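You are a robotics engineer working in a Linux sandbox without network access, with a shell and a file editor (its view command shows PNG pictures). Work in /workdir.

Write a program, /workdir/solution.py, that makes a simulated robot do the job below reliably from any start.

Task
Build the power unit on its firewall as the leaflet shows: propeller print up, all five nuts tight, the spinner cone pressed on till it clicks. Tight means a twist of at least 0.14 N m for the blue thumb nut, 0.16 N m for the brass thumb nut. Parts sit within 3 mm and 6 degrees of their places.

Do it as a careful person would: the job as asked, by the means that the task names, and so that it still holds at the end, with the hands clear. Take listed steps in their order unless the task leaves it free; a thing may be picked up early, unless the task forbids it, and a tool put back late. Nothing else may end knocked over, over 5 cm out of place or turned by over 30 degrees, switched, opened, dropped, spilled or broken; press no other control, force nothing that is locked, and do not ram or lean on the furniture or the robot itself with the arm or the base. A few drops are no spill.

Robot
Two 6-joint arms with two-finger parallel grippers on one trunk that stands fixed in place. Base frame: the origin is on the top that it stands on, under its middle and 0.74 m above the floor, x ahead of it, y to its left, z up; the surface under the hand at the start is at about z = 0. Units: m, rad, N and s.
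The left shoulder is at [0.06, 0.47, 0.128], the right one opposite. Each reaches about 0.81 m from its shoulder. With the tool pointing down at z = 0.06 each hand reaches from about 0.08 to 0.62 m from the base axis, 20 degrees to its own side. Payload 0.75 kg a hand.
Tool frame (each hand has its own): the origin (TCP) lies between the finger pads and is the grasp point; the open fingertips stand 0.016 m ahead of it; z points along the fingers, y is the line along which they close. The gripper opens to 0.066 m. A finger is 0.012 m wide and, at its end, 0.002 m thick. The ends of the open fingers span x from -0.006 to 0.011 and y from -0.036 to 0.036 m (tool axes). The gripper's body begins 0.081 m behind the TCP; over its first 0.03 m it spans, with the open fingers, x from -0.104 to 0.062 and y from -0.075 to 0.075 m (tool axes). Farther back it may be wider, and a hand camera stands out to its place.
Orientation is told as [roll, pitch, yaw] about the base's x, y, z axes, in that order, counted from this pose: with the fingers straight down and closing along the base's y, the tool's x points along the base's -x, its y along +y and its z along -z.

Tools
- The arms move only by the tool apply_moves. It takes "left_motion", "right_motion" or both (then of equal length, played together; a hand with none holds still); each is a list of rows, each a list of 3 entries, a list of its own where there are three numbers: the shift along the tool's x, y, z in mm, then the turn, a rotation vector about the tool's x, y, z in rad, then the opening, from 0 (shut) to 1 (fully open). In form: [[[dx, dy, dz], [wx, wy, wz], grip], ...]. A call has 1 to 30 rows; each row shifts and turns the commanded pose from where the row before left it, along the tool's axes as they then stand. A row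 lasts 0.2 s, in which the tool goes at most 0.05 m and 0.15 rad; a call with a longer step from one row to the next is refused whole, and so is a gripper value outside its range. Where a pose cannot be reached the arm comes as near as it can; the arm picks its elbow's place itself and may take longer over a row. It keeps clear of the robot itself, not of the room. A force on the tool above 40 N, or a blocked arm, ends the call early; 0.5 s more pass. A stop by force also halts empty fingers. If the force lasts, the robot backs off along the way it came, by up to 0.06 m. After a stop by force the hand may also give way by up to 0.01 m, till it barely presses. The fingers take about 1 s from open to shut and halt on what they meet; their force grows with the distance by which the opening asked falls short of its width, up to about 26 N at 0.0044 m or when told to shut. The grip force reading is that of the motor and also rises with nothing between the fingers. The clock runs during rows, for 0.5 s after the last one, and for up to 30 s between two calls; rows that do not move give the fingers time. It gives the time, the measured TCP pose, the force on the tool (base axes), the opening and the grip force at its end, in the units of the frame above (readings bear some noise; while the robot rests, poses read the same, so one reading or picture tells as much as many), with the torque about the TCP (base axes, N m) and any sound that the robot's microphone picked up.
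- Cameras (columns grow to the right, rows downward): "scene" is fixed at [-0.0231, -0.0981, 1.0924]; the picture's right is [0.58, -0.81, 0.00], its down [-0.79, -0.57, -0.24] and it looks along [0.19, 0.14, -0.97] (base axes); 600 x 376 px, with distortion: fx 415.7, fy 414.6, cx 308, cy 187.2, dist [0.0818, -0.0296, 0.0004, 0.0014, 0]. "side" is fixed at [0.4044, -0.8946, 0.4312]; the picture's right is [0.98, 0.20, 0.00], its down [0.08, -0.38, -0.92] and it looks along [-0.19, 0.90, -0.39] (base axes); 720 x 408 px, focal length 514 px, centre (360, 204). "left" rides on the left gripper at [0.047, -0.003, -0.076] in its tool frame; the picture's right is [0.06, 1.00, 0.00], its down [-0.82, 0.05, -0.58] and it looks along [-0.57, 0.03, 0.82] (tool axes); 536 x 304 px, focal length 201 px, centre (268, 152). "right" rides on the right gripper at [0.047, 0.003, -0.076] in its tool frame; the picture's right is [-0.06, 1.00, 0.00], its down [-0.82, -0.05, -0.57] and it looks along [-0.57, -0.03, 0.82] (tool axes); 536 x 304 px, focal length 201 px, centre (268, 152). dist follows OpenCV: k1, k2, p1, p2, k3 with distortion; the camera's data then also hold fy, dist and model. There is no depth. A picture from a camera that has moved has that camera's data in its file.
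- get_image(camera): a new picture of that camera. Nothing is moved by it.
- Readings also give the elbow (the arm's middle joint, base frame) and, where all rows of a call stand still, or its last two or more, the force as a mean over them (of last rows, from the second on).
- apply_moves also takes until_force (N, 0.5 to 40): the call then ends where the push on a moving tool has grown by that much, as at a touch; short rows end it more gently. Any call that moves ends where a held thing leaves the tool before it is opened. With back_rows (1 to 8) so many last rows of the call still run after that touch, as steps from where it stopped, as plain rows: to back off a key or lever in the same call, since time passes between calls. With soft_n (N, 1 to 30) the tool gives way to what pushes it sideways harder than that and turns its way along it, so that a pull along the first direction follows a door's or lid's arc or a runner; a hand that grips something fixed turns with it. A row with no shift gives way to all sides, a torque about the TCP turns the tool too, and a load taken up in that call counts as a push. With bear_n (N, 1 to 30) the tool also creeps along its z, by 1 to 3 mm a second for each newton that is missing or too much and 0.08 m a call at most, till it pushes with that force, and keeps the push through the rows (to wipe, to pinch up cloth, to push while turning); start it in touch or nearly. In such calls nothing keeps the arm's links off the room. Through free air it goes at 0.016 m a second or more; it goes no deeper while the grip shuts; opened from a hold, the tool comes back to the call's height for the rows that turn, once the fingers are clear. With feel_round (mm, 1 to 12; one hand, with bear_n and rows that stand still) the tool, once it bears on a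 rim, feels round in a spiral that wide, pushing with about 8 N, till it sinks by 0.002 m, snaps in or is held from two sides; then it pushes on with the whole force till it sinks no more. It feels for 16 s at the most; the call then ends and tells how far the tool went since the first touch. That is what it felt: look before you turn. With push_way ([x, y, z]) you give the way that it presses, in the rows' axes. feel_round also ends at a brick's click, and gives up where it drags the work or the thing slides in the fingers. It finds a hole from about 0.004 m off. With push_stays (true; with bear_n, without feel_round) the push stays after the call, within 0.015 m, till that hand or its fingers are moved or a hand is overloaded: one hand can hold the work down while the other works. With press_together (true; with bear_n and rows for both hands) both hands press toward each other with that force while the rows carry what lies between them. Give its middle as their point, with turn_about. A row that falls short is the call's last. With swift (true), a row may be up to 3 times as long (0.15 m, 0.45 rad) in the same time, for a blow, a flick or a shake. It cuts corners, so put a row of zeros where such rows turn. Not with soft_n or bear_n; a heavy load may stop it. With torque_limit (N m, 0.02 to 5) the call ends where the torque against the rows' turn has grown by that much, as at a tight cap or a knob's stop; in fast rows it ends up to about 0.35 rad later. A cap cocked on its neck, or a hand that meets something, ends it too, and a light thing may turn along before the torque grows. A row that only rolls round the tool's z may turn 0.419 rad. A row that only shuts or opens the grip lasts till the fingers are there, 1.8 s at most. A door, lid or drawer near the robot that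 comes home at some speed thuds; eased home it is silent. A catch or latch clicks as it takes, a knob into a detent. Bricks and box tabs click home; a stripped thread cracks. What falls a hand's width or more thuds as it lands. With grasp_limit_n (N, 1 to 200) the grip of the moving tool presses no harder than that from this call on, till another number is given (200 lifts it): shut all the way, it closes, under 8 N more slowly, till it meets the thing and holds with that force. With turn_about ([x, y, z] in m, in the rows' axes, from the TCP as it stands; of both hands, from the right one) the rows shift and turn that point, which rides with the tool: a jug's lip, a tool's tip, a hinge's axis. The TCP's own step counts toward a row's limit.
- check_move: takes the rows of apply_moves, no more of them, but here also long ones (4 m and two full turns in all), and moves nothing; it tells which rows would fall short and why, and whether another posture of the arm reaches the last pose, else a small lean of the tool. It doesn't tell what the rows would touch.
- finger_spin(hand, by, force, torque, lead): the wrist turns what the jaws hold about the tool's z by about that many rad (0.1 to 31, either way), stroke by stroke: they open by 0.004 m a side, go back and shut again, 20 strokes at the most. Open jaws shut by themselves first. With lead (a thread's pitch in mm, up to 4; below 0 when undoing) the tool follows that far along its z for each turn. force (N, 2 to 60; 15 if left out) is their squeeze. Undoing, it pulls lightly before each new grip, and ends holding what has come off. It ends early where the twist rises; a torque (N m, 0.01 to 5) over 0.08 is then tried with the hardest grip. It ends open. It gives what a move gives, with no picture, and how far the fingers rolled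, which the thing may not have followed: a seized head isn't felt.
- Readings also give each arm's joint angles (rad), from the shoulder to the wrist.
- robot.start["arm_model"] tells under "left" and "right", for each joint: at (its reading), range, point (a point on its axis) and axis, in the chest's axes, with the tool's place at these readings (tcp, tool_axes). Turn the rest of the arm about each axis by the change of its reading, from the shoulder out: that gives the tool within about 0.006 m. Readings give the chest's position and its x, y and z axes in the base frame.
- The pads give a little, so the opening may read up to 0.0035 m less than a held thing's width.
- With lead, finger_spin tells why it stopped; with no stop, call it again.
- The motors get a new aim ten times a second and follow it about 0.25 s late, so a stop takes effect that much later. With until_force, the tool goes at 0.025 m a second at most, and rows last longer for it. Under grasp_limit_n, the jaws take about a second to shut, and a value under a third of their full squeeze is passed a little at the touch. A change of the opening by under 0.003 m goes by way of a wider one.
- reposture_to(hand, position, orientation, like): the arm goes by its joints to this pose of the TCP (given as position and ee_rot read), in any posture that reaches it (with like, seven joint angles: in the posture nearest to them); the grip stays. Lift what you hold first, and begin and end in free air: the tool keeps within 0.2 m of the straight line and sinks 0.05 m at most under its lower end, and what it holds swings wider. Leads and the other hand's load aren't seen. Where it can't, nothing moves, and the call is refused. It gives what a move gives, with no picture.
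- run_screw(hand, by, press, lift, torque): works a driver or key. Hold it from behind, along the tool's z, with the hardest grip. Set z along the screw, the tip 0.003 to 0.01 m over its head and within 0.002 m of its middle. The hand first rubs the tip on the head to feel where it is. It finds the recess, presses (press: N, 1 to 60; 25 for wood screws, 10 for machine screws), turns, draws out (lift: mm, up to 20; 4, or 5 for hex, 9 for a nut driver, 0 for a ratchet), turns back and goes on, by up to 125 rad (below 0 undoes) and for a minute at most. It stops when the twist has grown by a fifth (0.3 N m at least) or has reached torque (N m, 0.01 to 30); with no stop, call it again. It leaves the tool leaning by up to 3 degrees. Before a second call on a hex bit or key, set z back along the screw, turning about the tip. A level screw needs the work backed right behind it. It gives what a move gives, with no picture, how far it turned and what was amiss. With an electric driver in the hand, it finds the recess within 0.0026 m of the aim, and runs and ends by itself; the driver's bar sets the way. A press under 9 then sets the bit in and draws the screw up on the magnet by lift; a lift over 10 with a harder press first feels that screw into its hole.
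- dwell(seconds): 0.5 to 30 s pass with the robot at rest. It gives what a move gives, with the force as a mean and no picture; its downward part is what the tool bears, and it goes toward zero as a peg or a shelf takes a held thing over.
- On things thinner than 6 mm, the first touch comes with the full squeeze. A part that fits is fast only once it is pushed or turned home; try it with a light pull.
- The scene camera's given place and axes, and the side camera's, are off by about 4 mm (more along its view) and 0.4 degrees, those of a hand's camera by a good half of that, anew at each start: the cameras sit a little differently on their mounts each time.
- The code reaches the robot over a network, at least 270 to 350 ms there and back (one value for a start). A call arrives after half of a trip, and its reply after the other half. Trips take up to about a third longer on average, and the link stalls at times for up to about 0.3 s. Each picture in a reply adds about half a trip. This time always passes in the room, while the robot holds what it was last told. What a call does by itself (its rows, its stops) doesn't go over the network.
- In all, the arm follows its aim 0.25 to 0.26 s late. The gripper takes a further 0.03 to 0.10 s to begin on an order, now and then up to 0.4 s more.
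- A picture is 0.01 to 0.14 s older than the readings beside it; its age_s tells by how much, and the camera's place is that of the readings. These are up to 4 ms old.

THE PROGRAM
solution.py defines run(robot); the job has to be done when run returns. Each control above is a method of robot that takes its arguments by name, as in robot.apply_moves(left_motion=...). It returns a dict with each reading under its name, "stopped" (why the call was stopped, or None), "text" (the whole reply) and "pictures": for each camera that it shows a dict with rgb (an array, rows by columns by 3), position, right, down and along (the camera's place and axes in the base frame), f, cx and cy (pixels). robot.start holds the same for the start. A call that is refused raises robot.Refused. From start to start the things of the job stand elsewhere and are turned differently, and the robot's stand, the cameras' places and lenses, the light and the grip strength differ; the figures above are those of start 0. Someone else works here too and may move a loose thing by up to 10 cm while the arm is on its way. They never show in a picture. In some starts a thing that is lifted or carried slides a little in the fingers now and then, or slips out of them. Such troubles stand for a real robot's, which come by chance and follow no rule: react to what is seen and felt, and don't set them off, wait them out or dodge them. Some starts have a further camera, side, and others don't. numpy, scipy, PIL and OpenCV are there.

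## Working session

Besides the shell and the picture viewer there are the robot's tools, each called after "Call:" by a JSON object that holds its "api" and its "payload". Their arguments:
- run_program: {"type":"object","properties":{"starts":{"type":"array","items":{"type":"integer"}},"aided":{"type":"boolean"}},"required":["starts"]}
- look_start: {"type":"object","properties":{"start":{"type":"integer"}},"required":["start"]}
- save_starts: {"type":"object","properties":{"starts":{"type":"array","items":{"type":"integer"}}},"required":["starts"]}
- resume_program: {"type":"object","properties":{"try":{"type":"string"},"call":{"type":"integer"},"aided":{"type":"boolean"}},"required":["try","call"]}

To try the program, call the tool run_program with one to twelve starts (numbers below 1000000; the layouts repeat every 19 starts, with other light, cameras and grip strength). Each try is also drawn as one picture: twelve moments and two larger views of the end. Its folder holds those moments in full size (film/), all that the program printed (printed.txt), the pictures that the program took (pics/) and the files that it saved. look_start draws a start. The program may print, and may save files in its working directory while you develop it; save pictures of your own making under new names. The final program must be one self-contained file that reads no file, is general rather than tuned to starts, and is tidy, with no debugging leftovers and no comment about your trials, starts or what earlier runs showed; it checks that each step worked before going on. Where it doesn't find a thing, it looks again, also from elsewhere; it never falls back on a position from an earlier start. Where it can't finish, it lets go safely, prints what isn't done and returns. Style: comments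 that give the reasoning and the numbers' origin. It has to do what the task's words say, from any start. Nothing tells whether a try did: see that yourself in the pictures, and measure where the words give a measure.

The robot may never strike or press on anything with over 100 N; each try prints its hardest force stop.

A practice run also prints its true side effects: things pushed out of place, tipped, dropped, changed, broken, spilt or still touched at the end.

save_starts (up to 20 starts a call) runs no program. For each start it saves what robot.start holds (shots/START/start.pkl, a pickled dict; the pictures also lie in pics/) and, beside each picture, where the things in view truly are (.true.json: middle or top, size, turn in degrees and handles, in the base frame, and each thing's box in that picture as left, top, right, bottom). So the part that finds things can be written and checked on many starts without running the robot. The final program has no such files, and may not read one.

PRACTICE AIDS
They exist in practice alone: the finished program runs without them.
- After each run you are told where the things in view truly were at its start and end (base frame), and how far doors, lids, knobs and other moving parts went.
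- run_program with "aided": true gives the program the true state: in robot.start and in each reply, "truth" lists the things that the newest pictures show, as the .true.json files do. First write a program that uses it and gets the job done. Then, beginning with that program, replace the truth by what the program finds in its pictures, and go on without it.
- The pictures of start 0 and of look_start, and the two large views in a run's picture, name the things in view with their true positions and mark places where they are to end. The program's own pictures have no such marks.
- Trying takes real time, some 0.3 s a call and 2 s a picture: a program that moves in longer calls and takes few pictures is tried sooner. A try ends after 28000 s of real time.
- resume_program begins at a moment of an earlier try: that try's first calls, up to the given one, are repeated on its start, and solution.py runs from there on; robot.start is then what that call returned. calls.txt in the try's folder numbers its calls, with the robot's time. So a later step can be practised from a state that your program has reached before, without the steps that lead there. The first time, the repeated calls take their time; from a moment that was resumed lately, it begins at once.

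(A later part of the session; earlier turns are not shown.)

```bash
cd /workdir && cat src/i_job.py
```

```text
# ------------------------------------------------------------------------------------------------
# The job.
# ------------------------------------------------------------------------------------------------
# The leaflet's steps. foot: the height down to which a part slides. For a nut also the height at
# which it is seated, its thread's pitch, and the twist (N m) that the task asks for.
Step = namedtuple("Step", "kind foot seat pitch twist", defaults=(None, None, None))
LEAFLET = [Step(SPACER, PLY_TOP), Step(MOTOR, 0.059), Step(BLUE_NUT, 0.068, 0.063, 0.0008, 0.14),
           Step(BACKPLATE, 0.103), Step(PROPELLER, 0.107), Step(WASHER, 0.118),
           Step(BRASS_NUT, 0.129, 0.121, 0.00125, 0.16), Step(CONE, 0.107)]
BLADES = np.pi / 2       # the leaflet's view from above shows the blades across the stand
STROKE = 2.8             # the last joint turns about 3 rad either way
EMPTY = 0.001            # shut fingers read 0 with nothing between them, and 2 mm on the thinnest part


def doubt(kind, P, tool, shift, slide, pivot):
    """The covariance of a held part's pose: it is centred between the pads, known within shift along
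    them, and may have slid down and pivoted about the line along which they close."""
    across = tool[:3, 1]
    lever = apply(P, kind.middle[:3, 3]) - apply(tool, PINCH)
    along_pads = np.eye(3) - np.outer(across, across)
    ways = [np.r_[slide * along_pads[2], 0, 0, 0], pivot * np.r_[np.cross(across, lever), across],
            np.r_[0, 0, 0, (DEG + pivot) * P[:3, 2]]]
    cov = np.diag([0.2 * MM] * 3 + [0.3 * DEG] * 3) ** 2 + sum(np.outer(way, way) for way in ways)
    cov[:3, :3] += shift ** 2 * along_pads
    return cov


class Job:
    def __init__(self, robot):
        self.cell = Cell(robot)
        self.done = []

    # ---- Taking and leaving a part ----

    def check_hold(self, kind):
        # The pads give, so the opening reads about 1.5 mm less than the part's width.
        if not -0.0035 - kind.taper < self.cell.working.opening + 0.0015 - kind.width < 0.0035:
            raise Trouble(f"the fingers don't hold the {kind.name}")

    def take(self, part, carry):
        cell, arm, kind = self.cell, carry.arm, part.kind
        part.pose = carry.pick.M @ inverse(carry.hold)
        cell.travel(arm, carry.pick.high, spread(kind))
        arm.line(raised(carry.pick.M, min(0.03, arm.tool[2, 3] - carry.pick.M[2, 3])))
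        view = cell.look(arm)
        fit = fit_part(kind, part.pose, np.diag([0.001, 0.001, 0.0003, DEG, DEG, DEG]) ** 2, [view], (0.002, 0, 0))
        if len(fit.shares) and fit.shares[0] < 0.2:
            raise Trouble(f"the {kind.name} is not where it was seen")
        # No carry turns the propeller over, so the side that is up now will be up on the shaft.
        if kind is PROPELLER and not print_shows(fit.pose, view):
            raise Trouble("the propeller's print does not show on top")
        target = apply(carry.pick.M, PINCH)
        arm.glide(PINCH, target + 0.006 * EZ, step=0.008)
        arm.settle(PINCH, target, 0.001, 0.0012)
        if fingertips(kind, carry.pick.M) < TOUCH:
            arm.bear(1, 0.002)       # a thin part that lies flat is taken with the fingertips on the floor
        arm.set_grip(0)
        self.check_hold(kind)
        # The pads centre the part and set its axis along them.
        H = inverse(arm.tool) @ part.pose @ pose(kind.pinch * EZ)
        H = nudged(H, np.r_[0, -H[1, 3], 0, swing(H[:3, 2], unit(H[:3, 2] * [1, 0, 1]))])
        cell.held = part, H @ pose(-kind.pinch * EZ)
        arm.servo.add_load(kind.weight)
        cell.withdraw()
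        self.check_hold(kind)

    def let_go(self):
        cell, arm = self.cell, self.cell.working
        part, H = cell.held
        part.pose, cell.held = arm.tool @ H, None
        arm.servo.add_load(-part.kind.weight)
        arm.set_grip(spread(part.kind, leaving=True))
        cell.withdraw()

    def free_hand(self):
        """Opens the working hand's fingers a little, if they are shut, and takes it up into free air."""
        arm = self.cell.working
        if arm and arm.grip == 0:
            arm.set_grip(max(arm.opening + 0.008, 0.02))
        if arm:
            self.cell.withdraw()

    def gauge(self):
        """Measures how the part sits in the fingers. Gives its pose in the tool frame as the arm's
        readings have it, which takes in what error is left in them here."""
        cell, arm = self.cell, self.cell.working
        part, H = cell.held
        view = cell.look(arm)
        P = view.tool @ H
        fit, slid = (fit_part(part.kind, P, doubt(part.kind, P, view.tool, *spreads), [view], reaches, halo=0.7)
                     for spreads, reaches in [((0.0004, 0.001, 0.5 * DEG), (0.002, 0, 0)),
                                              ((0.001, 0.005, 8 * DEG), (0.008, 0.004, 0.002, 0, 0))])
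        if slid.merit > 1.15 * fit.merit + 2:
            fit = slid
        if fit.shares.max(initial=0) > 0.3:
            P = fit.pose
        cell.held = part, inverse(view.tool) @ P
        return inverse(arm.tool) @ P

    def put_down(self, carry):
        """Sets the held part on the free spot that the carry ends at."""
        cell, arm = self.cell, carry.arm
        cell.travel(arm, carry.put.high)
        part, H = cell.held[0], self.gauge()
        lowest = apply(carry.put.M @ H, part.kind.points)[:, 2].min()
        M = raised(carry.put.M, max(apply(carry.goal, part.kind.points)[:, 2].min() - lowest, -0.001))
        if arm.opening < 0.005:
            # Only a disc that has flipped in the fingers is that thin. Set down aslant, it falls flat.
            arm.line(raised(M @ pose(R=turn(15 * DEG * EX)), 2 * part.kind.radius))
            arm.bear(2, 2 * part.kind.radius)
        else:
            arm.line(raised(M, 0.015))
            arm.glide(PINCH, apply(M, PINCH) + 0.003 * EZ)
            arm.bear(2, 0.008)
        self.let_go()
        part.pose = raised(part.pose, floor_at(part.middle) - apply(part.pose, part.kind.points)[:, 2].min())

    # ---- Putting a part on its pin ----

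    def thread(self, carry):
        """Lowers the held part over its pin till it bears on its seat. If it stands on the pin's end
        instead, it is measured anew, and then aimed a little to one side after another."""
        cell, arm = self.cell, carry.arm
        kind = cell.held[0].kind
        top = pin_top(kind)
        cell.travel(arm, carry.put.high)
        for aside in np.vstack([np.zeros((2, 3)), ring(0.0012, 0, 4)]):
            self.check_hold(kind)
            H = self.gauge()
            goal = cell.stand @ carry.goal
            foot, xy = H[:3, 3], (goal[:3, 3] + aside)[:2]
            if tilt_of(arm.tool @ H) > 15 * DEG:
                raise Trouble(f"the {kind.name} has turned in the fingers")
            arm.line(pose([*xy, top + 0.011], goal[:3, :3]) @ inverse(H))
            # Going on downward keeps each joint on the same side of its friction.
            for above in (0.007, 0.004, 0.003, 0.003, 0.003):
                at = apply(arm.tool, foot)
                if length(at[:2] - xy) < 0.0004 and at[2] < top + 0.0055:
                    break
                arm.glide(foot, np.r_[xy, np.clip(at[2] - 0.001, top + 0.002, top + above)])
            arm.glide(foot, np.r_[xy, top - 0.006], free=False)
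            if self.press_home(kind, foot, goal):
                return
            cell.withdraw()
        raise Trouble(f"the {kind.name} does not go on")

    def press_home(self, kind, foot, goal):
        """Tells whether the part, which has just been led on to its pin, has gone all the way down."""
        def left():
            return apply(arm.tool, foot)[2] - goal[2, 3]

        arm, whole_way = self.cell.working, pin_top(kind) - goal[2, 3]
        # A part that meets the pin's end may be pushed 3 mm up in the fingers, as if it had gone on.
        # So after a touch (friction alone reads up to 5 N) it has to go deeper than that.
        if left() > whole_way - 0.003 or arm.force[2] > 9:
            arm.bear(3, 0.006)
            if left() > whole_way - 0.0045:
                return False
        arm.heard = ""
        if left() > 0.012:
            arm.glide(foot, goal[:3, 3] + 0.005 * EZ, free=False)
        if kind is CONE:
            # It has play on its seat and snaps only near the middle. A harder push would tilt the hand.
            for newtons, options in [(6, {}), (8, {"feel_round": 5}), (15, {})]:
                arm.bear(newtons, left() + 0.003, **options)
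                if "snap" in arm.heard or "click" in arm.heard:
                    return True
            return False
        for newtons in (2, 6):
            arm.bear(newtons, left() + 0.003)
            # Fingertips that reach below a thin part's foot may meet what it goes on first.
            if left() < 0.002 + max(0.0045 - kind.pinch, 0):
                self.check_hold(kind)
                return True
        return False

    def on_pin(self, part):
        """Looks at a part that should be on its pin. Gives its pose, turned as it is seen there, or None."""
        cov = np.diag([0.0006, 0.0006, 0.003, DEG, DEG, 3 * DEG]) ** 2
        cell = self.cell
        # The propeller's long blades are found only from within about 6 degrees.
        turns = [pose(R=turn(angle * DEG * EZ)) for angle in (range(-14, 15, 7) if part.kind is PROPELLER else [0])]
        views = [cell.look(cell.working)]
        for more in (2, 0):
            P = cell.stand @ part.pose
            fit = max((fit_part(part.kind.on_pin, P @ T, cov, views, (0.004, 0.002, 0, 0), halo=0.7) for T in turns),
                      key=lambda fit: fit.merit)
            if fit.shares.max(initial=0) > 0.4 and length(difference(fit.pose, P)[:2]) < 0.002:
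                return part.pose @ pose(R=turn(difference(fit.pose, P)[5] * EZ))
            views += [view for _ in range(more) for view in cell.visit(part.middle, 0.2, part)]
        return None

    def square(self, propeller):
        """Turns the propeller on its shaft till it is seen within 2 degrees of its place. Fingers that
        shift as they let go of it, or of the washer, may rub its hub round."""
        cell = self.cell
        for _ in range(4):
            try:
                if (seen := self.on_pin(propeller)) is None:
                    return
                propeller.pose, error = seen, wrap(bearing(seen[:3, 0]) - BLADES, np.pi)
                goal = seen @ pose(R=turn(-error * EZ))
                if abs(error) < 2 * DEG or not (carry := Planner(cell, propeller).direct(goal, 26 * DEG)):
                    return
                arm, M = carry.arm, cell.stand @ carry.pick.M
                cell.travel(arm, carry.pick.high, spread(PROPELLER))
                arm.line(raised(M, 0.015))
                arm.glide(PINCH, apply(M, PINCH) + 0.005 * EZ)
                arm.rest_at(PINCH, apply(M, PINCH), 0.001, 0.0013)
                arm.set_grip(0)
                self.check_hold(PROPELLER)
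                arm.roll(error)
                arm.set_grip(spread(PROPELLER))
                propeller.pose = goal
            except Trouble as trouble:
                print(f"{trouble}; trying again")
            self.free_hand()

    def plan(self, part, goal, moves):
        """The next carry for a part, and whether it ends on the pin. A steep lean is precise enough
        for a pin only as a last resort, so for its first two moves the part is rather handed on."""
        planners = [Planner(self.cell, part, slack) for slack in (0, 0.003, 0.007)]
        for planner in planners[:moves] if moves > 1 else ():
            if carry := planner.direct(goal, 40 * DEG):
                return carry, True
        for planner in planners:
            if carry := planner.direct(goal, 26 * DEG):
                return carry, True
            if carry := planner.aside(goal):
                return carry, False
            if carry := planner.direct(goal, 40 * DEG):
                return carry, True
        raise Trouble(f"no hand can take the {part.kind.name} where it lies")

    def fit(self, part, goal):
        """Brings a part to its goal: by way of free spots if it has to be set upright or handed on."""
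        cell, moves, mishaps, upset = self.cell, 0, 0, False
        while mishaps < 7 and moves < 8:
            try:
                if upset and self.recover(goal):
                    return
                upset = False
                cell.inspect(part)
                carry, final = self.plan(part, goal, moves)
                self.take(part, carry)
                if not final:
                    self.put_down(carry)
                    moves += 1
                    continue
                self.thread(carry)
                self.let_go()
                while part.kind is CONE and "pop" in carry.arm.heard and mishaps < 7:
                    mishaps += 1     # it has come off its catch, and sits loosely in its place
                    self.take(part, carry._replace(pick=carry.put._replace(M=cell.stand @ carry.put.M)))
                    self.thread(carry)
                    self.let_go()
                # It was felt going home. If it doesn't show there, it must not show nearby either.
                part.pose = carry.goal
                seen = self.on_pin(part)
                if seen is not None or not cell.hunt(part, goal[:3, 3]):
                    part.pose, part.fitted = carry.goal if seen is None else seen, True
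                    return
                mishaps += 1
            except Trouble as trouble:
                print(f"{trouble}; trying again")
                mishaps, upset = mishaps + 1, True
        raise Hopeless(f"the {part.kind.name} could not be put on")

    def recover(self, goal):
        """Gets the working hand back up into free air, empty. Tells whether the part that it held has
        slid on to its goal by itself."""
        cell, arm = self.cell, self.cell.working
        if not cell.held:
            self.free_hand()
            return False
        part, H = cell.held
        part.pose = arm.tool @ H
        if arm.opening > EMPTY:
            cell.withdraw()
            carry = Planner(cell, part).aside(goal, [(0, arm, None, inverse(H))])
            if not carry:
                raise Hopeless(f"there is no place to put the {part.kind.name} down")
            self.put_down(carry)
            return False
        cell.held, fell_from = None, part.middle
        arm.servo.add_load(-part.kind.weight)
        cell.withdraw()
        if cell.hunt(part, fell_from) or length((fell_from - goal[:3, 3])[:2]) > 0.02:
            return False
        part.pose = goal
        part.pose = self.on_pin(part)
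        part.fitted = part.pose is not None
        return part.fitted

    # ---- Tightening a nut ----

    def regrip(self, nut, point, angle):
        """Opens the fingers, rolls the last joint back to an angle, and shuts them with the nut at a
        point of the tool frame. The arm drifts as it rolls, so it is centred before and after."""
        cell, arm = self.cell, self.cell.working
        target = apply(cell.stand @ nut.pose, (nut.kind.pinch + 0.001) * EZ)
        arm.set_grip(nut.kind.width + NUT_PLAY)
        arm.rest_at(NUT_GRIP, target, 0.0015, 0.002)
        if not arm.roll(angle - arm.rolled, torque_limit=0.2):
            raise Trouble(f"the fingers have caught beside a {nut.kind.name}")
        arm.rest_at(point, target, 0.001, 0.0013)
        arm.set_grip(0)
        self.check_hold(nut.kind)

    def tighten(self, nut, step):
        """Turns a stiff nut on in small steps, reading the twist. Tells whether it is tight, or else
        runs freely. The reading holds 0.02 N m of the wrist's friction and as much noise; the pads
        slip at 0.2 to 0.3 N m, so they can't strip the thread."""
        arm, most = self.cell.working, 0.0
        # Slipping pads squeeze the nut out along the tool's x. So it is held in their middle, and with
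        # the tool's x along the arm, whose friction then resists; and each grip is a short one.
        for angle in (-0.3, -0.6, 0.0):
            self.regrip(nut, PINCH, angle)
            start, twist = arm.tool, 0.0
            for _ in range(12):
                arm.roll(0.06, step=0.04)
                most, twist = max(most, (twist + arm.twist) / 2), arm.twist
                if most > step.twist + 0.1 or length(difference(arm.tool, start)[:2]) > 0.003:
                    break
            if not 0.08 < most < step.twist + 0.055:
                break
        if 0.08 < most < step.twist + 0.03:
            raise Trouble(f"the fingers slip on a {nut.kind.name}")
        return most > 0.08

    def spin_down(self, nut, step):
        """Turns a nut, stroke by stroke, till it is tight; its pose follows the thread."""
        cell = self.cell
        arm, stance = Planner(cell, nut).over_nut()
        cell.travel(arm, stance.high, spread(nut.kind, leaving=True))
        arm.line(raised(cell.stand @ stance.M, 0.015))
        cell.look(arm)
        target = apply(cell.stand @ stance.M, NUT_GRIP)
        arm.glide(NUT_GRIP, target + 0.005 * EZ)
        arm.settle(NUT_GRIP, target + 0.001 * EZ, 0.001, 0.0015)
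        per_radian, gripped = step.pitch / (2 * np.pi), False
        for _ in range(30):
            if not gripped or arm.rolled > STROKE - 0.3:
                self.regrip(nut, NUT_GRIP, -STROKE)
            # A fast stroke stops 0.35 rad late, so the last 2.3 rad are made in short and slow ones.
            before, ahead = arm.rolled, (nut.pose[2, 3] - step.seat) / per_radian - 2.3
            angle, pace = (ahead, 0.41) if ahead > 0.3 else (1.0, 0.11)
            gripped = arm.roll(min(angle, STROKE - before), pace, torque_limit=0.12) and arm.twist < 0.11
            nut.pose[2, 3] = max(nut.pose[2, 3] - (arm.rolled - before) * per_radian, step.seat)
            if not gripped and self.tighten(nut, step):
                arm.set_grip(nut.kind.width + 0.006)
                cell.withdraw()
                return
        raise Trouble(f"a {nut.kind.name} does not get tight")

    def screw(self, nut, step):
        cell = self.cell
        xy = STUDS[length(STUDS - nut.pose[:2, 3]).argmin()] if nut.kind is BLUE_NUT else np.zeros(2)
        nut.pose, stiff = pose([*xy, step.foot]), 0
        for attempt in range(8):
            try:
                if attempt:
                    self.free_hand()
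                    cell.check_stand()
                self.spin_down(nut, step)
                cell.check_stand()
                # Stiffness well short of the thread's end may be a caught finger: it is tried twice more.
                stiff += 1
                if nut.pose[2, 3] < step.seat + 0.7 * step.pitch or stiff > 2:
                    return
                print(f"a {nut.kind.name} is stiff too early; trying again")
            except Trouble as trouble:
                print(f"{trouble}; trying again")
        raise Hopeless(f"a {nut.kind.name} could not be tightened")

    # ---- The whole ----

    def do(self, step):
        def leftness(point):
            return np.subtract(*(length((point - arm.shoulder)[:2]) for arm in reversed(cell.arms)))

        cell, kind = self.cell, step.kind
        parts = [part for part in cell.parts if part.kind is kind]
        propeller = next(part for part in cell.parts if part.kind is PROPELLER)
        # The cone's slots go over the blades.
        yaw = bearing(propeller.pose[:3, 0]) if kind is CONE else BLADES if kind is PROPELLER else 0
        goals = [pose([*xy, step.foot], turn(yaw * EZ)) for xy in (STUDS if kind.count == 4 else [(0, 0)])]
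        # The part that lies farthest to the left goes on the stud that is farthest to the left.
        for goal in sorted(goals, key=lambda goal: -leftness(goal[:3, 3])):
            self.fit(max((part for part in parts if not part.fitted),
                         key=lambda part: -1 if part.pose is None else leftness(part.middle)), goal)
        for nut in sorted(parts, key=lambda nut: leftness(nut.middle)) if step.pitch else ():
            self.screw(nut, step)
        if kind in (PROPELLER, WASHER):
            self.square(propeller)
        self.done.append(step)

    def build(self):
        # A part that isn't found now may be hidden by another; it is looked for again at its step.
        self.cell.search(self.cell.parts, self.cell.calibrate())
        for step in LEAFLET:
            self.do(step)

    def leave(self):
        """Lets go of whatever is still held, low over what lies below it, and takes the hands away."""
        cell, arm = self.cell, self.cell.working
        for _ in range(3):
            try:
                if cell.held and arm.opening > EMPTY:
                    for _ in range(2):
                        arm.bear(3, 0.075)
                    self.let_go()
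                cell.held = None
                self.free_hand()
                return cell.park()
            except Trouble as trouble:
                print(f"{trouble}; trying again")


def run(robot):
    job = Job(robot)
    try:
        job.build()
    except (Trouble, Hopeless) as trouble:
        print(f"Stopped: {trouble}.")
    job.leave()
    left = [step.kind.name for step in LEAFLET if step not in job.done]
    print("Not done: " + ", ".join(left) + "." if left else "The power unit is built.")
```

```bash
cd /workdir && ls runs | tail -15 && ls shots | tr '\n' ' ' && ls runs/$(ls runs | tail -1) && ls dev | tr '\n' ' '
```

```text
029_start263
031_start252
032_start252
033_start245
033_start246
033_start248
033_start249
033_start250
033_start251
033_start253
033_start256
033_start257
033_start260
033_start262
033_start271
0 1 10 11 12 13 14 15 16 17 18 2 224 225 232 241 242 245 248 251 252 256 3 4 5 6 7 8 9 calls.txt
film
film.png
pics
printed.txt
solution.py
__pycache__ a1.py a10.py a11.py a12.py a2.py a3.py a4.py a5.py a6.py a7.py a8.py a9.py b1.py b2.py b3.py b4.py b5.py c1.py c2.py c3.py c4.py c5.py c6.py c7.py c8.py c9.py core.py core_old.py d1.py d2.py d3.py d4.py d5.py d6.py d7.py d8.py dry.py dry3.py dryall.sh e1.py e2.py e3.py e4.py f1.py f2.py f3.py f4.py f5.py f6.py fake.py g1.py g2.py g3.py g4.py h1.py h2.py h3.py h4.py h5.py h6.py h7.py h8.py k1.py k2.py k3.py k4.py kin.py lv.py m1.py m2.py m3.py m4.py m5.py m6.py m7.py mk.py n1.py n2.py n3.py n4.py n5.py n6.py n7.py n8.py sub.py t_base.py t_col.py t_dbg.py t_e1.py t_e2.py t_e3.py t_e4.py t_e5.py t_e6.py t_job.py t_replay.py t_res.py t_sq.py t_survey.py trk.py u1.py u10.py u11.py u12.py u13.py u14.py u15.py u16.py u2.py u3.py u4.py u5.py u6.py u7.py u8.py u9.py un.py 
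```

```bash
cd /workdir && cat src/b_dims.py && cat src/f_parts.py
```

```text
# ------------------------------------------------------------------------------------------------
# Dimensions (m) of the hand and the kit, measured in calibrated hand-camera pictures.
# ------------------------------------------------------------------------------------------------
OPEN = 0.066
TIP = np.array([0.003, 0, 0.016])            # the middle of the fingers' ends in the tool frame
PINCH = np.array([0.0025, 0, 0.012])         # where they hold a part
WRIST = np.array([0, 0, -0.2])               # where the wrist's three axes meet
BOARD_MIDDLE, BOARD_HALF, BOARD_TOP = np.array([-0.0198, 0.00055]), np.array([0.165, 0.44]), 0.012
WORK_AREA = np.array([[-0.44, -0.63], [0.22, 0.62]])         # the table before the leaflet
GRID = 0.0501                                # the board's ruling, centred on the board
BASE_HALF, BASE_TOP = np.array([0.07, 0.08]), 0.028
PLY_HALF, PLY_TOP = 0.052, 0.034
STUDS = 0.0372 * np.array([[1, 1], [1, -1], [-1, -1], [-1, 1]])
STUD_TOP, SHAFT_TOP = 0.075, 0.137
# The board's three wooden rests (backplate, washer, propeller) and its four bare pegs.
RESTS, REST_TOP = BOARD_MIDDLE + np.array([[-0.09, -0.15], [-0.09, -0.235], [0.09, -0.26]]), 0.022
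PEGS = BOARD_MIDDLE + np.array([[-0.09, y] for y in (0.12, 0.18, 0.24, 0.3)])


def finger_points(width, side):
    """Points on the outline of the finger on the tool's +y (side 1) or -y, at an opening."""
    # Along z: the two x edges, how far the inner face stands back from the tip's, the thickness.
    table = np.array([[-68, -27, 27, 7, 21], [-50, -25, 25, 5.5, 20], [-30, -18, 19, 4, 16],
                      [-15, -13, 15, 2.5, 10.5], [0, -7.5, 11, 1.2, 4.5], [16, -2, 8.5, 0, 1.5]])
    z = np.r_[-68:-20:10, -19:17:5]
    low, high, back, thick = (np.interp(z, table[:, 0], column) for column in table.T[1:])
    return MM * np.vstack([np.c_[x, side * (width / 2 / MM + y), z]
                           for x in (low, (low + high) / 2, high) for y in (back, back + thick)])


def _body_points():
    """Points on the rest of the hand: the box in front, its stalk, the rail, the camera, the motor."""
    boxes = [(-120, -60, 26, -148, -88), (-60, -35, 14, -135, -108), (-27, 27, 76, -112, -68),
             (30, 63, 9, -100, -70), (-38, 38, 32, -225, -112)]
    points = []
    for x0, x1, y, z0, z1 in boxes:
        grid = np.stack(np.meshgrid(*[np.linspace(a, b, int((b - a) / 22) + 2)
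                                      for a, b in ((x0, x1), (-y, y), (z0, z1))]), -1).reshape(-1, 3)
        points.append(grid[((grid == [x0, -y, z0]) | (grid == [x1, y, z1])).any(1)])
    points = np.vstack(points)
    return MM * points[points[:, 2] < np.interp(points[:, 0], [-120, -93], [-110, -87]) + 100 * (points[:, 0] > -90)]


BODY = _body_points()


def in_work_area(points):
    return ((points[:, :2] > WORK_AREA[0]) & (points[:, :2] < WORK_AREA[1])).all(1)


def floor_at(p):
    """The height of the bare table, board, rest or stand under the points."""
    xy = np.asarray(p)[..., :2]
    return np.select([(abs(xy) < PLY_HALF).all(-1), (abs(xy) < BASE_HALF).all(-1),
                      (length(xy[..., None, :] - RESTS) < 0.006).any(-1),
                      (abs(xy - BOARD_MIDDLE) < BOARD_HALF).all(-1)], [PLY_TOP, BASE_TOP, REST_TOP, BOARD_TOP], 0.0)


# ------------------------------------------------------------------------------------------------
# The parts. Each has its frame at the middle of its foot, with z along its hole; sizes are in mm.
# In a picture a part is a few convex pieces, whose outlines show as steps in one feature image.
# ------------------------------------------------------------------------------------------------
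# step: inside less outside, for a plain edge (signed unless either is set; 0 for a piece that only
# hides others). face: 0 for a body; 1 or -1 for a mark that shows from above its top or below its
# foot; GLINT for the bright streak along a metal part that lies on its side.
Piece = namedtuple("Piece", "points feature step face either hole", defaults=(0, False, False))
GLINT = 2
# A patch that gives a part away: above this level in a feature, so many mm^2 large, so high up.
Clue = namedtuple("Clue", "feature level least most height")


def lathe(*profile, at=(0, 0), n=24):
    return MM * (np.vstack([ring(radius, z, n) for radius, z in profile]) + [*at, 0])


def ball_ring(count, radius, z, size):
    return MM * np.c_[ring(radius, z, count), np.full(count, size)]


def holes(radius, top):
    return [Piece(lathe((radius, z), n=16), "light", -0.4, face, hole=True) for z, face in ((top, 1), (0, -1))]


@dataclass(eq=False)
class Kind:
    name: str
    count: int
    pieces: list
    clues: list
    balls: np.ndarray        # its bulk, for keeping clear of it
    pinch: float             # how high above its foot the fingers hold it
    width: float             # its width there
    symmetry: int = 0        # it looks the same so many times in a turn; 0 if round
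    resting: tuple = ()      # the tilts (degrees), other than upright, in which it lies on a level floor
    leaning: tuple = ()      # about those in which it leans on something, such as the board's edge
    reversible: bool = False
    weight: float = 0.0      # N, where it matters to the arm
    taper: float = 0.0       # how much narrower it may be where the fingers hold it after a slide

    def __post_init__(self):
        self.points = np.vstack([piece.points for piece in self.pieces])
        self.radius, self.height = length(self.points[:, :2]).max(), self.points[:, 2].max()
        self.middle = pose(self.height / 2 * EZ)

    @cached_property
    def on_pin(self):
        """The same with a stud or the shaft in its hole, which then doesn't look black."""
        return replace(self, pieces=[piece for piece in self.pieces if not piece.hole])


def _spacer():
    pieces = [Piece(lathe((6.5, 0), (6.5, 25)), "light", 0.15, either=True), *holes(2.3, 25)]
    pieces += [Piece(lathe((6.5, z)), "light", 0.15, face, True) for z, face in ((25, 1), (0, -1))]
    pieces += [Piece(lathe((2, 0), (2, 25), n=8), "light", 0.3, GLINT)]
    balls = [ball_ring(1, 0, z, 7.5) for z in (5, 12.5, 20)]
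    return Kind("spacer", 4, pieces, [Clue("pit", 0.45, 4, 70, 25), Clue("gleam", 0.3, 30, 250, 10)],
                np.vstack(balls), 0.015, 0.013, resting=(90,), reversible=True)


def _nut(name, count, radius, collar, hole, feature, step):
    # Coloured edges show about 0.4 mm inside their true place.
    pieces = [Piece(lathe((radius - 0.5, 3.8), (radius - 0.5, 11.7)), feature, step), *holes(hole, 11.7),
              Piece(lathe((collar, 0), (collar, 3.8)), feature, step)]
    pieces += [Piece(lathe((r, z)), "light", 0.2, face, True)
               for r, z, face in ((radius - 0.2, 11.7, 1), (radius - 0.2, 3.8, -1), (collar, 0, -1))]
    return Kind(name, count, pieces, [Clue(feature, step, 0.8 * radius ** 2, 9 * radius ** 2, 8)],
                ball_ring(8, radius - 5, 6.5, 6), 0.008, 2 * radius * MM, resting=(90, 180), leaning=(40, 140))


def _motor():
    pieces = [Piece(lathe((20.5, 32.6), (20.5, 34.8), (12, 43)), "red", 0.25, 1),
              Piece(lathe((20.5, 4), (20.5, 33)), "light", 0), Piece(lathe((4, 43), (4, 78), n=8), "light", 0)]
    pieces += [Piece(lathe((8, 0), (8, 3.2), at=xy / MM, n=16), "light", -0.2) for xy in STUDS]
    bar = MM * np.array([[x, y, z] for x in (-52, 52) for y in (-6.1, 6.1) for z in (0, 3.2)])
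    pieces += [Piece(bar @ turn(side * np.pi / 4 * EZ), "light", -0.2) for side in (1, -1)]
    arms = [placed(pose(R=turn(np.pi / 4 * EZ)), ball_ring(4, radius, 0, 8)) for radius in (28, 40, 53)]
    balls = [ball_ring(6, 9, 22, 13), ball_ring(1, 0, 33, 14)] + [ball_ring(1, 0, z, 5) for z in (50, 58, 66, 74)]
    return Kind("motor", 1, pieces, [Clue("red", 0.35, 400, 3000, 35)], np.vstack(arms + balls), 0.026, 0.042, 4,
                leaning=(12,), weight=2.3)


def _disc(name, radius, thickness, step, either, clues):
    balls = [ball_ring(int(r), r, thickness - 4, 4) for r in np.arange(radius - 3, 4, -7)]
    pieces = [Piece(lathe((radius, 0), (radius, thickness), n=36), "light", step, either=either)]
    return Kind(name, 1, pieces, clues, np.vstack(balls), thickness / 2 * MM, 2 * radius * MM,
                leaning=(15,), reversible=True)


def _propeller():
    # Along a blade: the distance from the hub, the half width, and how far the twist lifts one edge.
    blade = np.array([[11, 6.7, 1], [30, 9.9, 2.6], [50, 12.7, 2.6], [75, 13.9, 1.7], [105, 12, 1.2],
                      [124, 8.9, 1], [135, 4.6, 1], [141, 0.5, 0]])
    edges = MM * np.array([[x, side * y, 5.5 + side * lift] for x, y, lift in blade for side in (1, -1)])
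    pieces = [Piece(edges * [side, side, 1], "blue", -0.08) for side in (1, -1)]
    pieces += [Piece(lathe((11.3, 0), (11.3, 11)), "blue", -0.08), *holes(3.7, 11)]
    x = np.arange(-135, 136, 9)
    balls = MM * np.c_[x, 0 * x, np.full(len(x), 5.5), np.interp(abs(x), *blade.T[:2]).clip(8)]
    return Kind("propeller", 1, pieces, [Clue("yellow", 0.08, 3000, 8000, 6)], balls, 0.006, 0.022, 2, leaning=(8,))


def _cone():
    profile = [(24.4, 0), (23.5, 12), (21.6, 22), (18.7, 30), (15.3, 38), (11.2, 45), (6.7, 51), (1.5, 54)]
    # A slot for the blades, 24 wide and 12 high, runs through its foot along x and leaves two skirts.
    skirt = MM * np.array([[r * np.sin(a), r * np.cos(a), z] for r, z in profile[:2]
                           for a in np.linspace(-1, 1, 9) * np.arccos(12 / r)])
    pieces = [Piece(lathe(*profile[1:]), "yellow", 0.25)]
    pieces += [Piece(skirt * [1, side, 1], "yellow", 0.25) for side in (1, -1)]
    balls = [ball_ring(10, 18, 7, 8), ball_ring(1, 0, 20, 23), ball_ring(1, 0, 44, 13)]
    return Kind("cone", 1, pieces, [Clue("yellow", 0.45, 900, 4500, 22)], np.vstack(balls), 0.016, 0.048, 2,
                resting=(118,), leaning=(20,), taper=0.005)


SPACER, MOTOR, PROPELLER, CONE = _spacer(), _motor(), _propeller(), _cone()
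BLUE_NUT = _nut("blue nut", 4, 10, 6.5, 2.2, "blue", 0.2)
BRASS_NUT = _nut("brass nut", 1, 12.5, 7.8, 3.8, "yellow", 0.14)
BACKPLATE = _disc("backplate", 25.5, 4, -0.2, False, [Clue("dark", 0.15, 1200, 3200, 3)])
WASHER = _disc("washer", 11, 3, 0.12, True, [Clue("gleam", 0.15, 60, 500, 3), Clue("pit", 0.2, 15, 120, 3)])
KINDS = [MOTOR, CONE, PROPELLER, BLUE_NUT, BACKPLATE, BRASS_NUT, WASHER, SPACER]      # the plainest to see first


@dataclass(eq=False)
class Part:
    kind: Kind
    pose: np.ndarray = None      # None while its place is unknown
    fitted: bool = False         # it sits in its place in the unit

    @property
    def middle(self):
        return apply(self.pose, self.kind.middle[:3, 3])

    @property
    def balls(self):
        return np.zeros((0, 4)) if self.pose is None else placed(self.pose, self.kind.balls)


def outline(kind, P, view):
    """Where the part's edges would show at the pose P. For each piece that shows: the piece, points
    along its outline (part frame), their pixels, and the outward normals there."""
    eye = apply(inverse(P), view.C[:3, 3])
    hulls = []
    for piece in kind.pieces:
        faces_camera = piece.face * (unit(eye - piece.points[0])[2] - 0.3 * piece.face) >= 0
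        if abs(P[2, 2]) < 0.5 if piece.face == GLINT else faces_camera:
            uv = view.project(apply(P, piece.points))
            order = cv2.convexHull(uv.astype(np.float32), returnPoints=False).ravel()
            order = np.r_[order, order[0]]
            sides = np.diff(uv[order], axis=0)
            hulls.append((piece, piece.points[order], uv[order], unit(sides[:, ::-1] * [1, -1]), length(sides)))
    for piece, points, uv, normals, sides in hulls:
        if piece.step and len(sides) > 2:
            ends = np.r_[0, np.cumsum(sides)]
            count = int(np.clip(ends[-1] / 2.5, 12, 60))
            i, t = np.divmod(np.interp((np.arange(count) + 0.5) / count * ends[-1], ends, np.arange(len(ends))), 1)
            i = i.astype(int)
            points = points[i] + t[:, None] * (points[i + 1] - points[i])
            at, normals = view.project(apply(P, points)), normals[i]
            keep = view.shows(at + 1.5 * normals) & view.shows(at - 1.5 * normals)
            for other, _, corners, out, _ in hulls:
                if other is not piece and other.face == piece.face == 0:
                    keep &= ((at + normals) @ out.T - (corners[:-1] * out).sum(1)).max(1) > 0
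            if keep.any():
                yield piece, points[keep], at[keep], normals[keep]


# merit: edge points found less a share of those missed; shares: the share found, for each view that
# has the part in sight.
Fit = namedtuple("Fit", "pose merit shares")


def fit_part(kind, prior, cov, views, reaches=(0.004, 0.002, 0, 0), guess=None, halo=0.001):
    """Fits a part to the edges in the views, given a prior pose with the covariance of the shift and
    turn of its middle. Edges are sought within each of the reaches (m) in turn, 1.5 px at least.
    Its outline may show too large or small by about halo (px), which mustn't be taken for distance."""
    start, firmness = prior @ kind.middle, np.diag(np.r_[np.zeros(6), halo ** -2])
    firmness[:6, :6] = np.linalg.inv(cov)
    M, swell = start if guess is None else guess @ kind.middle, 0.0
    for reach in reaches:
        P = M @ inverse(kind.middle)
        rows, merit, shares = [np.zeros((0, 10))], 0.0, []
        for view in views:
            span = max(1.5, reach * view.f / length(M[:3, 3] - view.C[:3, 3]))
            offsets = np.arange(-np.ceil(span) - 1.5, np.ceil(span) + 1.6, 0.5)
            found = []
            for piece, points, uv, normals in outline(kind, P, view):
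                swells = np.full(len(uv), float(piece.face == 0))
                grid = uv[:, None] + (offsets + swell * swells[:, None])[..., None] * normals[:, None]
                profiles = sample(view.features[piece.feature], grid)
                steps = (profiles[:, :-4] - profiles[:, 4:]) / piece.step
                steps = (abs(steps) if piece.either else steps) / (1 + (offsets[2:-2] / span) ** 2 / 4)
                error, height = peaks(steps, offsets[2:-2])
                strength = np.clip(height, 0, 1)
                world = apply(P, points)
                local = (world - view.C[:3, 3]) @ view.C[:3, :3]
                slope = np.c_[normals, -(normals * local[:, :2]).sum(1) / local[:, 2]] * view.f / local[:, 2:]
                slope = slope @ view.C[:3, :3].T       # pixels across the edge per metre of shift
                rows.append(np.c_[slope, np.cross(world - M[:3, 3], slope), swells,
                                  error, strength ** 2, np.full(len(uv), span)])
                found.append(strength * np.exp(-error ** 2))
            found = np.concatenate(found + [[]])
            if len(found) >= 10:
                merit += max((found - 0.3).sum(), 0)
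                shares.append(found.mean())
        J, (error, weight, span) = np.vstack(rows)[:, :7], np.vstack(rows)[:, 7:].T
        step = np.zeros(7)
        for _ in range(3):
            # 1 px of noise a point, as neighbours err alike, and next to no say for those far off.
            W = weight / (1 + ((J @ step - error) / (0.7 * span)) ** 2) ** 2
            H = J.T @ (J * W[:, None]) + firmness
            step = np.linalg.solve(H, J.T @ (W * error) - firmness @ np.r_[difference(M, start), swell])
        M, swell = nudged(M, step[:6]), swell + step[6]
    return Fit(M @ inverse(kind.middle), merit, np.array(shares))


def tilt_of(P):
    return np.arccos(np.clip(P[2, 2], -1, 1))


def on_floor(kind, xy, R, floor):
    """The pose in which a part with the axes R has its middle over xy and touches a level floor."""
    return pose(np.r_[xy[:2] - (R @ kind.middle[:3, 3])[:2], floor - (kind.points @ R[2]).min()], R)


LEVEL = np.diag([0.01, 0.01, 0.00012, 0.2 * DEG, 0.2 * DEG, 0.5]) ** 2     # of a part that stands flat
LOOSE = np.diag([0.01, 0.01, 0.004, 0.3, 0.3, 0.5]) ** 2


def best_fit(kind, guesses, views):
    """The best fit from several (pose, covariance). Only the likeliest few are seen through."""
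    wide = min(0.004 + 0.15 * kind.radius, 0.012)
    rough = [(fit_part(kind, P, cov, views, (wide, wide / 2, 0.002)), P, cov) for P, cov in guesses]
    rough.sort(key=lambda item: -item[0].merit)
    return max((fit_part(kind, P, cov, views, (0.003, 0.002, 0, 0), fit.pose) for fit, P, cov in rough[:3]),
               key=lambda fit: fit.merit)


def streak(P, view):
    """How much brighter than its sides and ends the glint along a lying spacer is (log of the light)."""
    side = unit(np.cross(P[:3, 2], P[:3, 3] - view.C[:3, 3]))
    line = apply(P, np.outer(np.r_[-6, 3:23:3, 31] * MM, EZ))
    light = sample(view.features["light"], view.project(line + np.arange(-9, 10)[:, None, None] * MM * side))
    along, beyond = light[:, 1:-1], light[5:-5, [0, -1]].max(1)
    over_sides = np.median(along[5:-5] - np.maximum(along[:-10], along[10:]), axis=1)
    return np.minimum(over_sides, along[5:-5].mean(1) - beyond).max()


def print_shows(P, view):
    """Whether the word on the propeller's hub is on top. It runs along the blades, 7 mm to one side of
    the hole, and dims the wood by 0.1 to 0.3 (log of the light); bare wood varies by 0.03."""
    x, y = np.meshgrid(np.arange(-4, 4.1, 0.5), np.arange(4.6, 10.1, 0.45))
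    grids = np.array([np.dstack([x, side * y, np.full(x.shape, 11)]) for side in (1, -1)])
    across = sample(view.features["light"], view.project(apply(P, MM * grids))).mean(2)
    return (np.minimum(across[:, :-6], across[:, 6:]) - across[:, 3:-3]).max() > 0.05


def recognise(kind, xy, views):
    """How a part of this kind lies near xy, if there is one. It counts as lying on the level unless
    leaning explains the pictures clearly better."""
    floors = set(floor_at(np.r_[xy[:2], 0] + np.vstack([ring(0, 0, 1), ring(0.009, 0, 8)])))
    steps = int(kind.radius / 0.009) + 3
    spins = [turn(2 * np.pi / kind.symmetry * k / steps * EZ) for k in range(steps)] if kind.symmetry else [np.eye(3)]

    def attitudes(tilt):
        circle = 180 if kind.reversible and tilt == 90 else 360
        ways = [0] if tilt == 180 else range(0, circle, 30 if kind.reversible else 45)
        return [turn(way * DEG * EZ) @ turn(tilt * DEG * EY) @ R for way in ways for R in spins[::2]]

    def rolling(R):
        spin, on_its_side = np.r_[0, 0, 0, 0.5 * R[:, 2]], abs(R[2, 2]) < 0.9
        return LEVEL + np.outer(spin, spin) + np.diag([0, 0, 0.0004, DEG, DEG, 0]) ** 2 * on_its_side

    best = best_fit(kind, [(on_floor(kind, xy, R, z), LEVEL) for z in floors for R in spins], views)
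    if kind.resting:
        other = best_fit(kind, [(on_floor(kind, xy, R, z), rolling(R)) for z in floors
                                for tilt in kind.resting for R in attitudes(tilt)], views)
        best = max(best, other, key=lambda fit: fit.merit)
    # A thin disc shows its tilt too poorly for that, unless there is a ledge under it to lean on.
    ledge = np.ptp(floor_at(np.r_[xy[:2], 0] + ring(kind.radius + 0.003, 0, 12))) > 0
    if kind.leaning and REST_TOP not in floors and (ledge or kind.height > 0.005):
        other = best_fit(kind, [(best.pose, LOOSE)] + [(on_floor(kind, xy, R, min(floors)), LOOSE)
                                                       for tilt in kind.leaning for R in attitudes(tilt)], views)
        if other.merit > 1.1 * best.merit + 2 and other.pose[:3, 2] @ best.pose[:3, 2] < np.cos(4 * DEG):
            best = other
    if kind is CONE and tilt_of(best.pose) < 3 * DEG:
        # Its turn shows only in the slot's short edges, and takes more rounds to settle.
        best = best._replace(pose=fit_part(kind, best.pose, LEVEL, views, (0.002, 0.002, 0, 0, 0, 0), halo=0.7).pose)
    if kind is SPACER and abs(best.pose[2, 2]) < 0.5 and views:
        # Its sides mirror the table and hardly show, which the glint makes up for.
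        best = best._replace(shares=best.shares + np.clip(np.mean([streak(best.pose, view) for view in views]), 0, 0.3))
    return best


SURE = 0.58      # parts that are there show 0.6 to 0.95 of their edges; other things 0.5 at most


def sureness(fit):
    """The share of its edges found in the better half of the views; others may be blocked."""
    return np.sort(fit.shares)[len(fit.shares) // 2 - (len(fit.shares) == 2):].mean() if len(fit.shares) else 0.0


def clue_places(kind, views):
    """Places at which the views show a clue to this kind of part, the most steadily seen first."""
    places = []
    for view in views:
        for clue in kind.clues:
            mask = (view.features[clue.feature] > clue.level) & (view.hidden == 0)
            _, _, stats, middles = cv2.connectedComponentsWithStats(mask.astype(np.uint8))
            points = view.on_plane(middles[1:], clue.height * MM)
            for floor in (BOARD_TOP, BASE_TOP, PLY_TOP):
                higher = view.on_plane(middles[1:], floor + clue.height * MM)
                points = np.where(floor_at(higher)[:, None] >= floor, higher, points)
            sight = points - view.C[:3, 3]
            depth = sight @ view.C[:3, 2]
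            area = stats[1:, 4] * (depth / view.f / MM) ** 2 * depth / length(sight)
            keep = (area > clue.least) & (area < clue.most) & (length(sight) < 0.42) & (unit(sight)[:, 2] < -0.5)
            places += list(points[keep & in_work_area(points), :2])
    places, groups = np.array(places).reshape(-1, 2), []
    near = length(places[:, None] - places) < 0.005 + 0.3 * kind.radius
    while near.any():
        group = near[near.sum(1).argmax()].copy()
        groups.append(np.r_[np.median(places[group], axis=0), BOARD_TOP, group.sum()])
        near[group], near[:, group] = False, False
    groups = np.array(groups).reshape(-1, 4)
    chances = sum(view.shows(view.project(groups[:, :3])) & (length(groups[:, :3] - view.C[:3, 3]) < 0.42)
                  for view in views)
    return [group[:2] for group in groups[np.argsort(-groups[:, 3] / (chances + 2))]]


def best_views(views, point, count=4):
    """The views that have a point in plain sight: near ones first, and from different sides."""
    def cost(view):
        sight = point - view.C[:3, 3]
        return length(sight) * (2 + unit(sight)[2] + sum(max(unit(sight) @ way - 0.85, 0) * 3 for way in ways))

    left = [view for view in views if (point - view.C[:3, 3]) @ view.C[:3, 2] > 0.03
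            and length(point - view.C[:3, 3]) < 0.45 and view.shows(view.project(point + ring(0.004, 0, 4)), 4).all()]
    chosen, ways = [], []
    while left and len(chosen) < count:
        chosen.append(min(left, key=cost))
        left.remove(chosen[-1])
        ways.append(unit(point - chosen[-1].C[:3, 3]))
    return chosen
```

Call:
{"api": "save_starts", "payload": {"starts": [257,271]}}

```text
shots/257: start.pkl, pics/000_scene.true.json, pics/000_right.true.json, pics/000_left.true.json, pics/000_side.true.json
shots/271: start.pkl, pics/000_scene.true.json, pics/000_right.true.json, pics/000_left.true.json, pics/000_side.true.json
```

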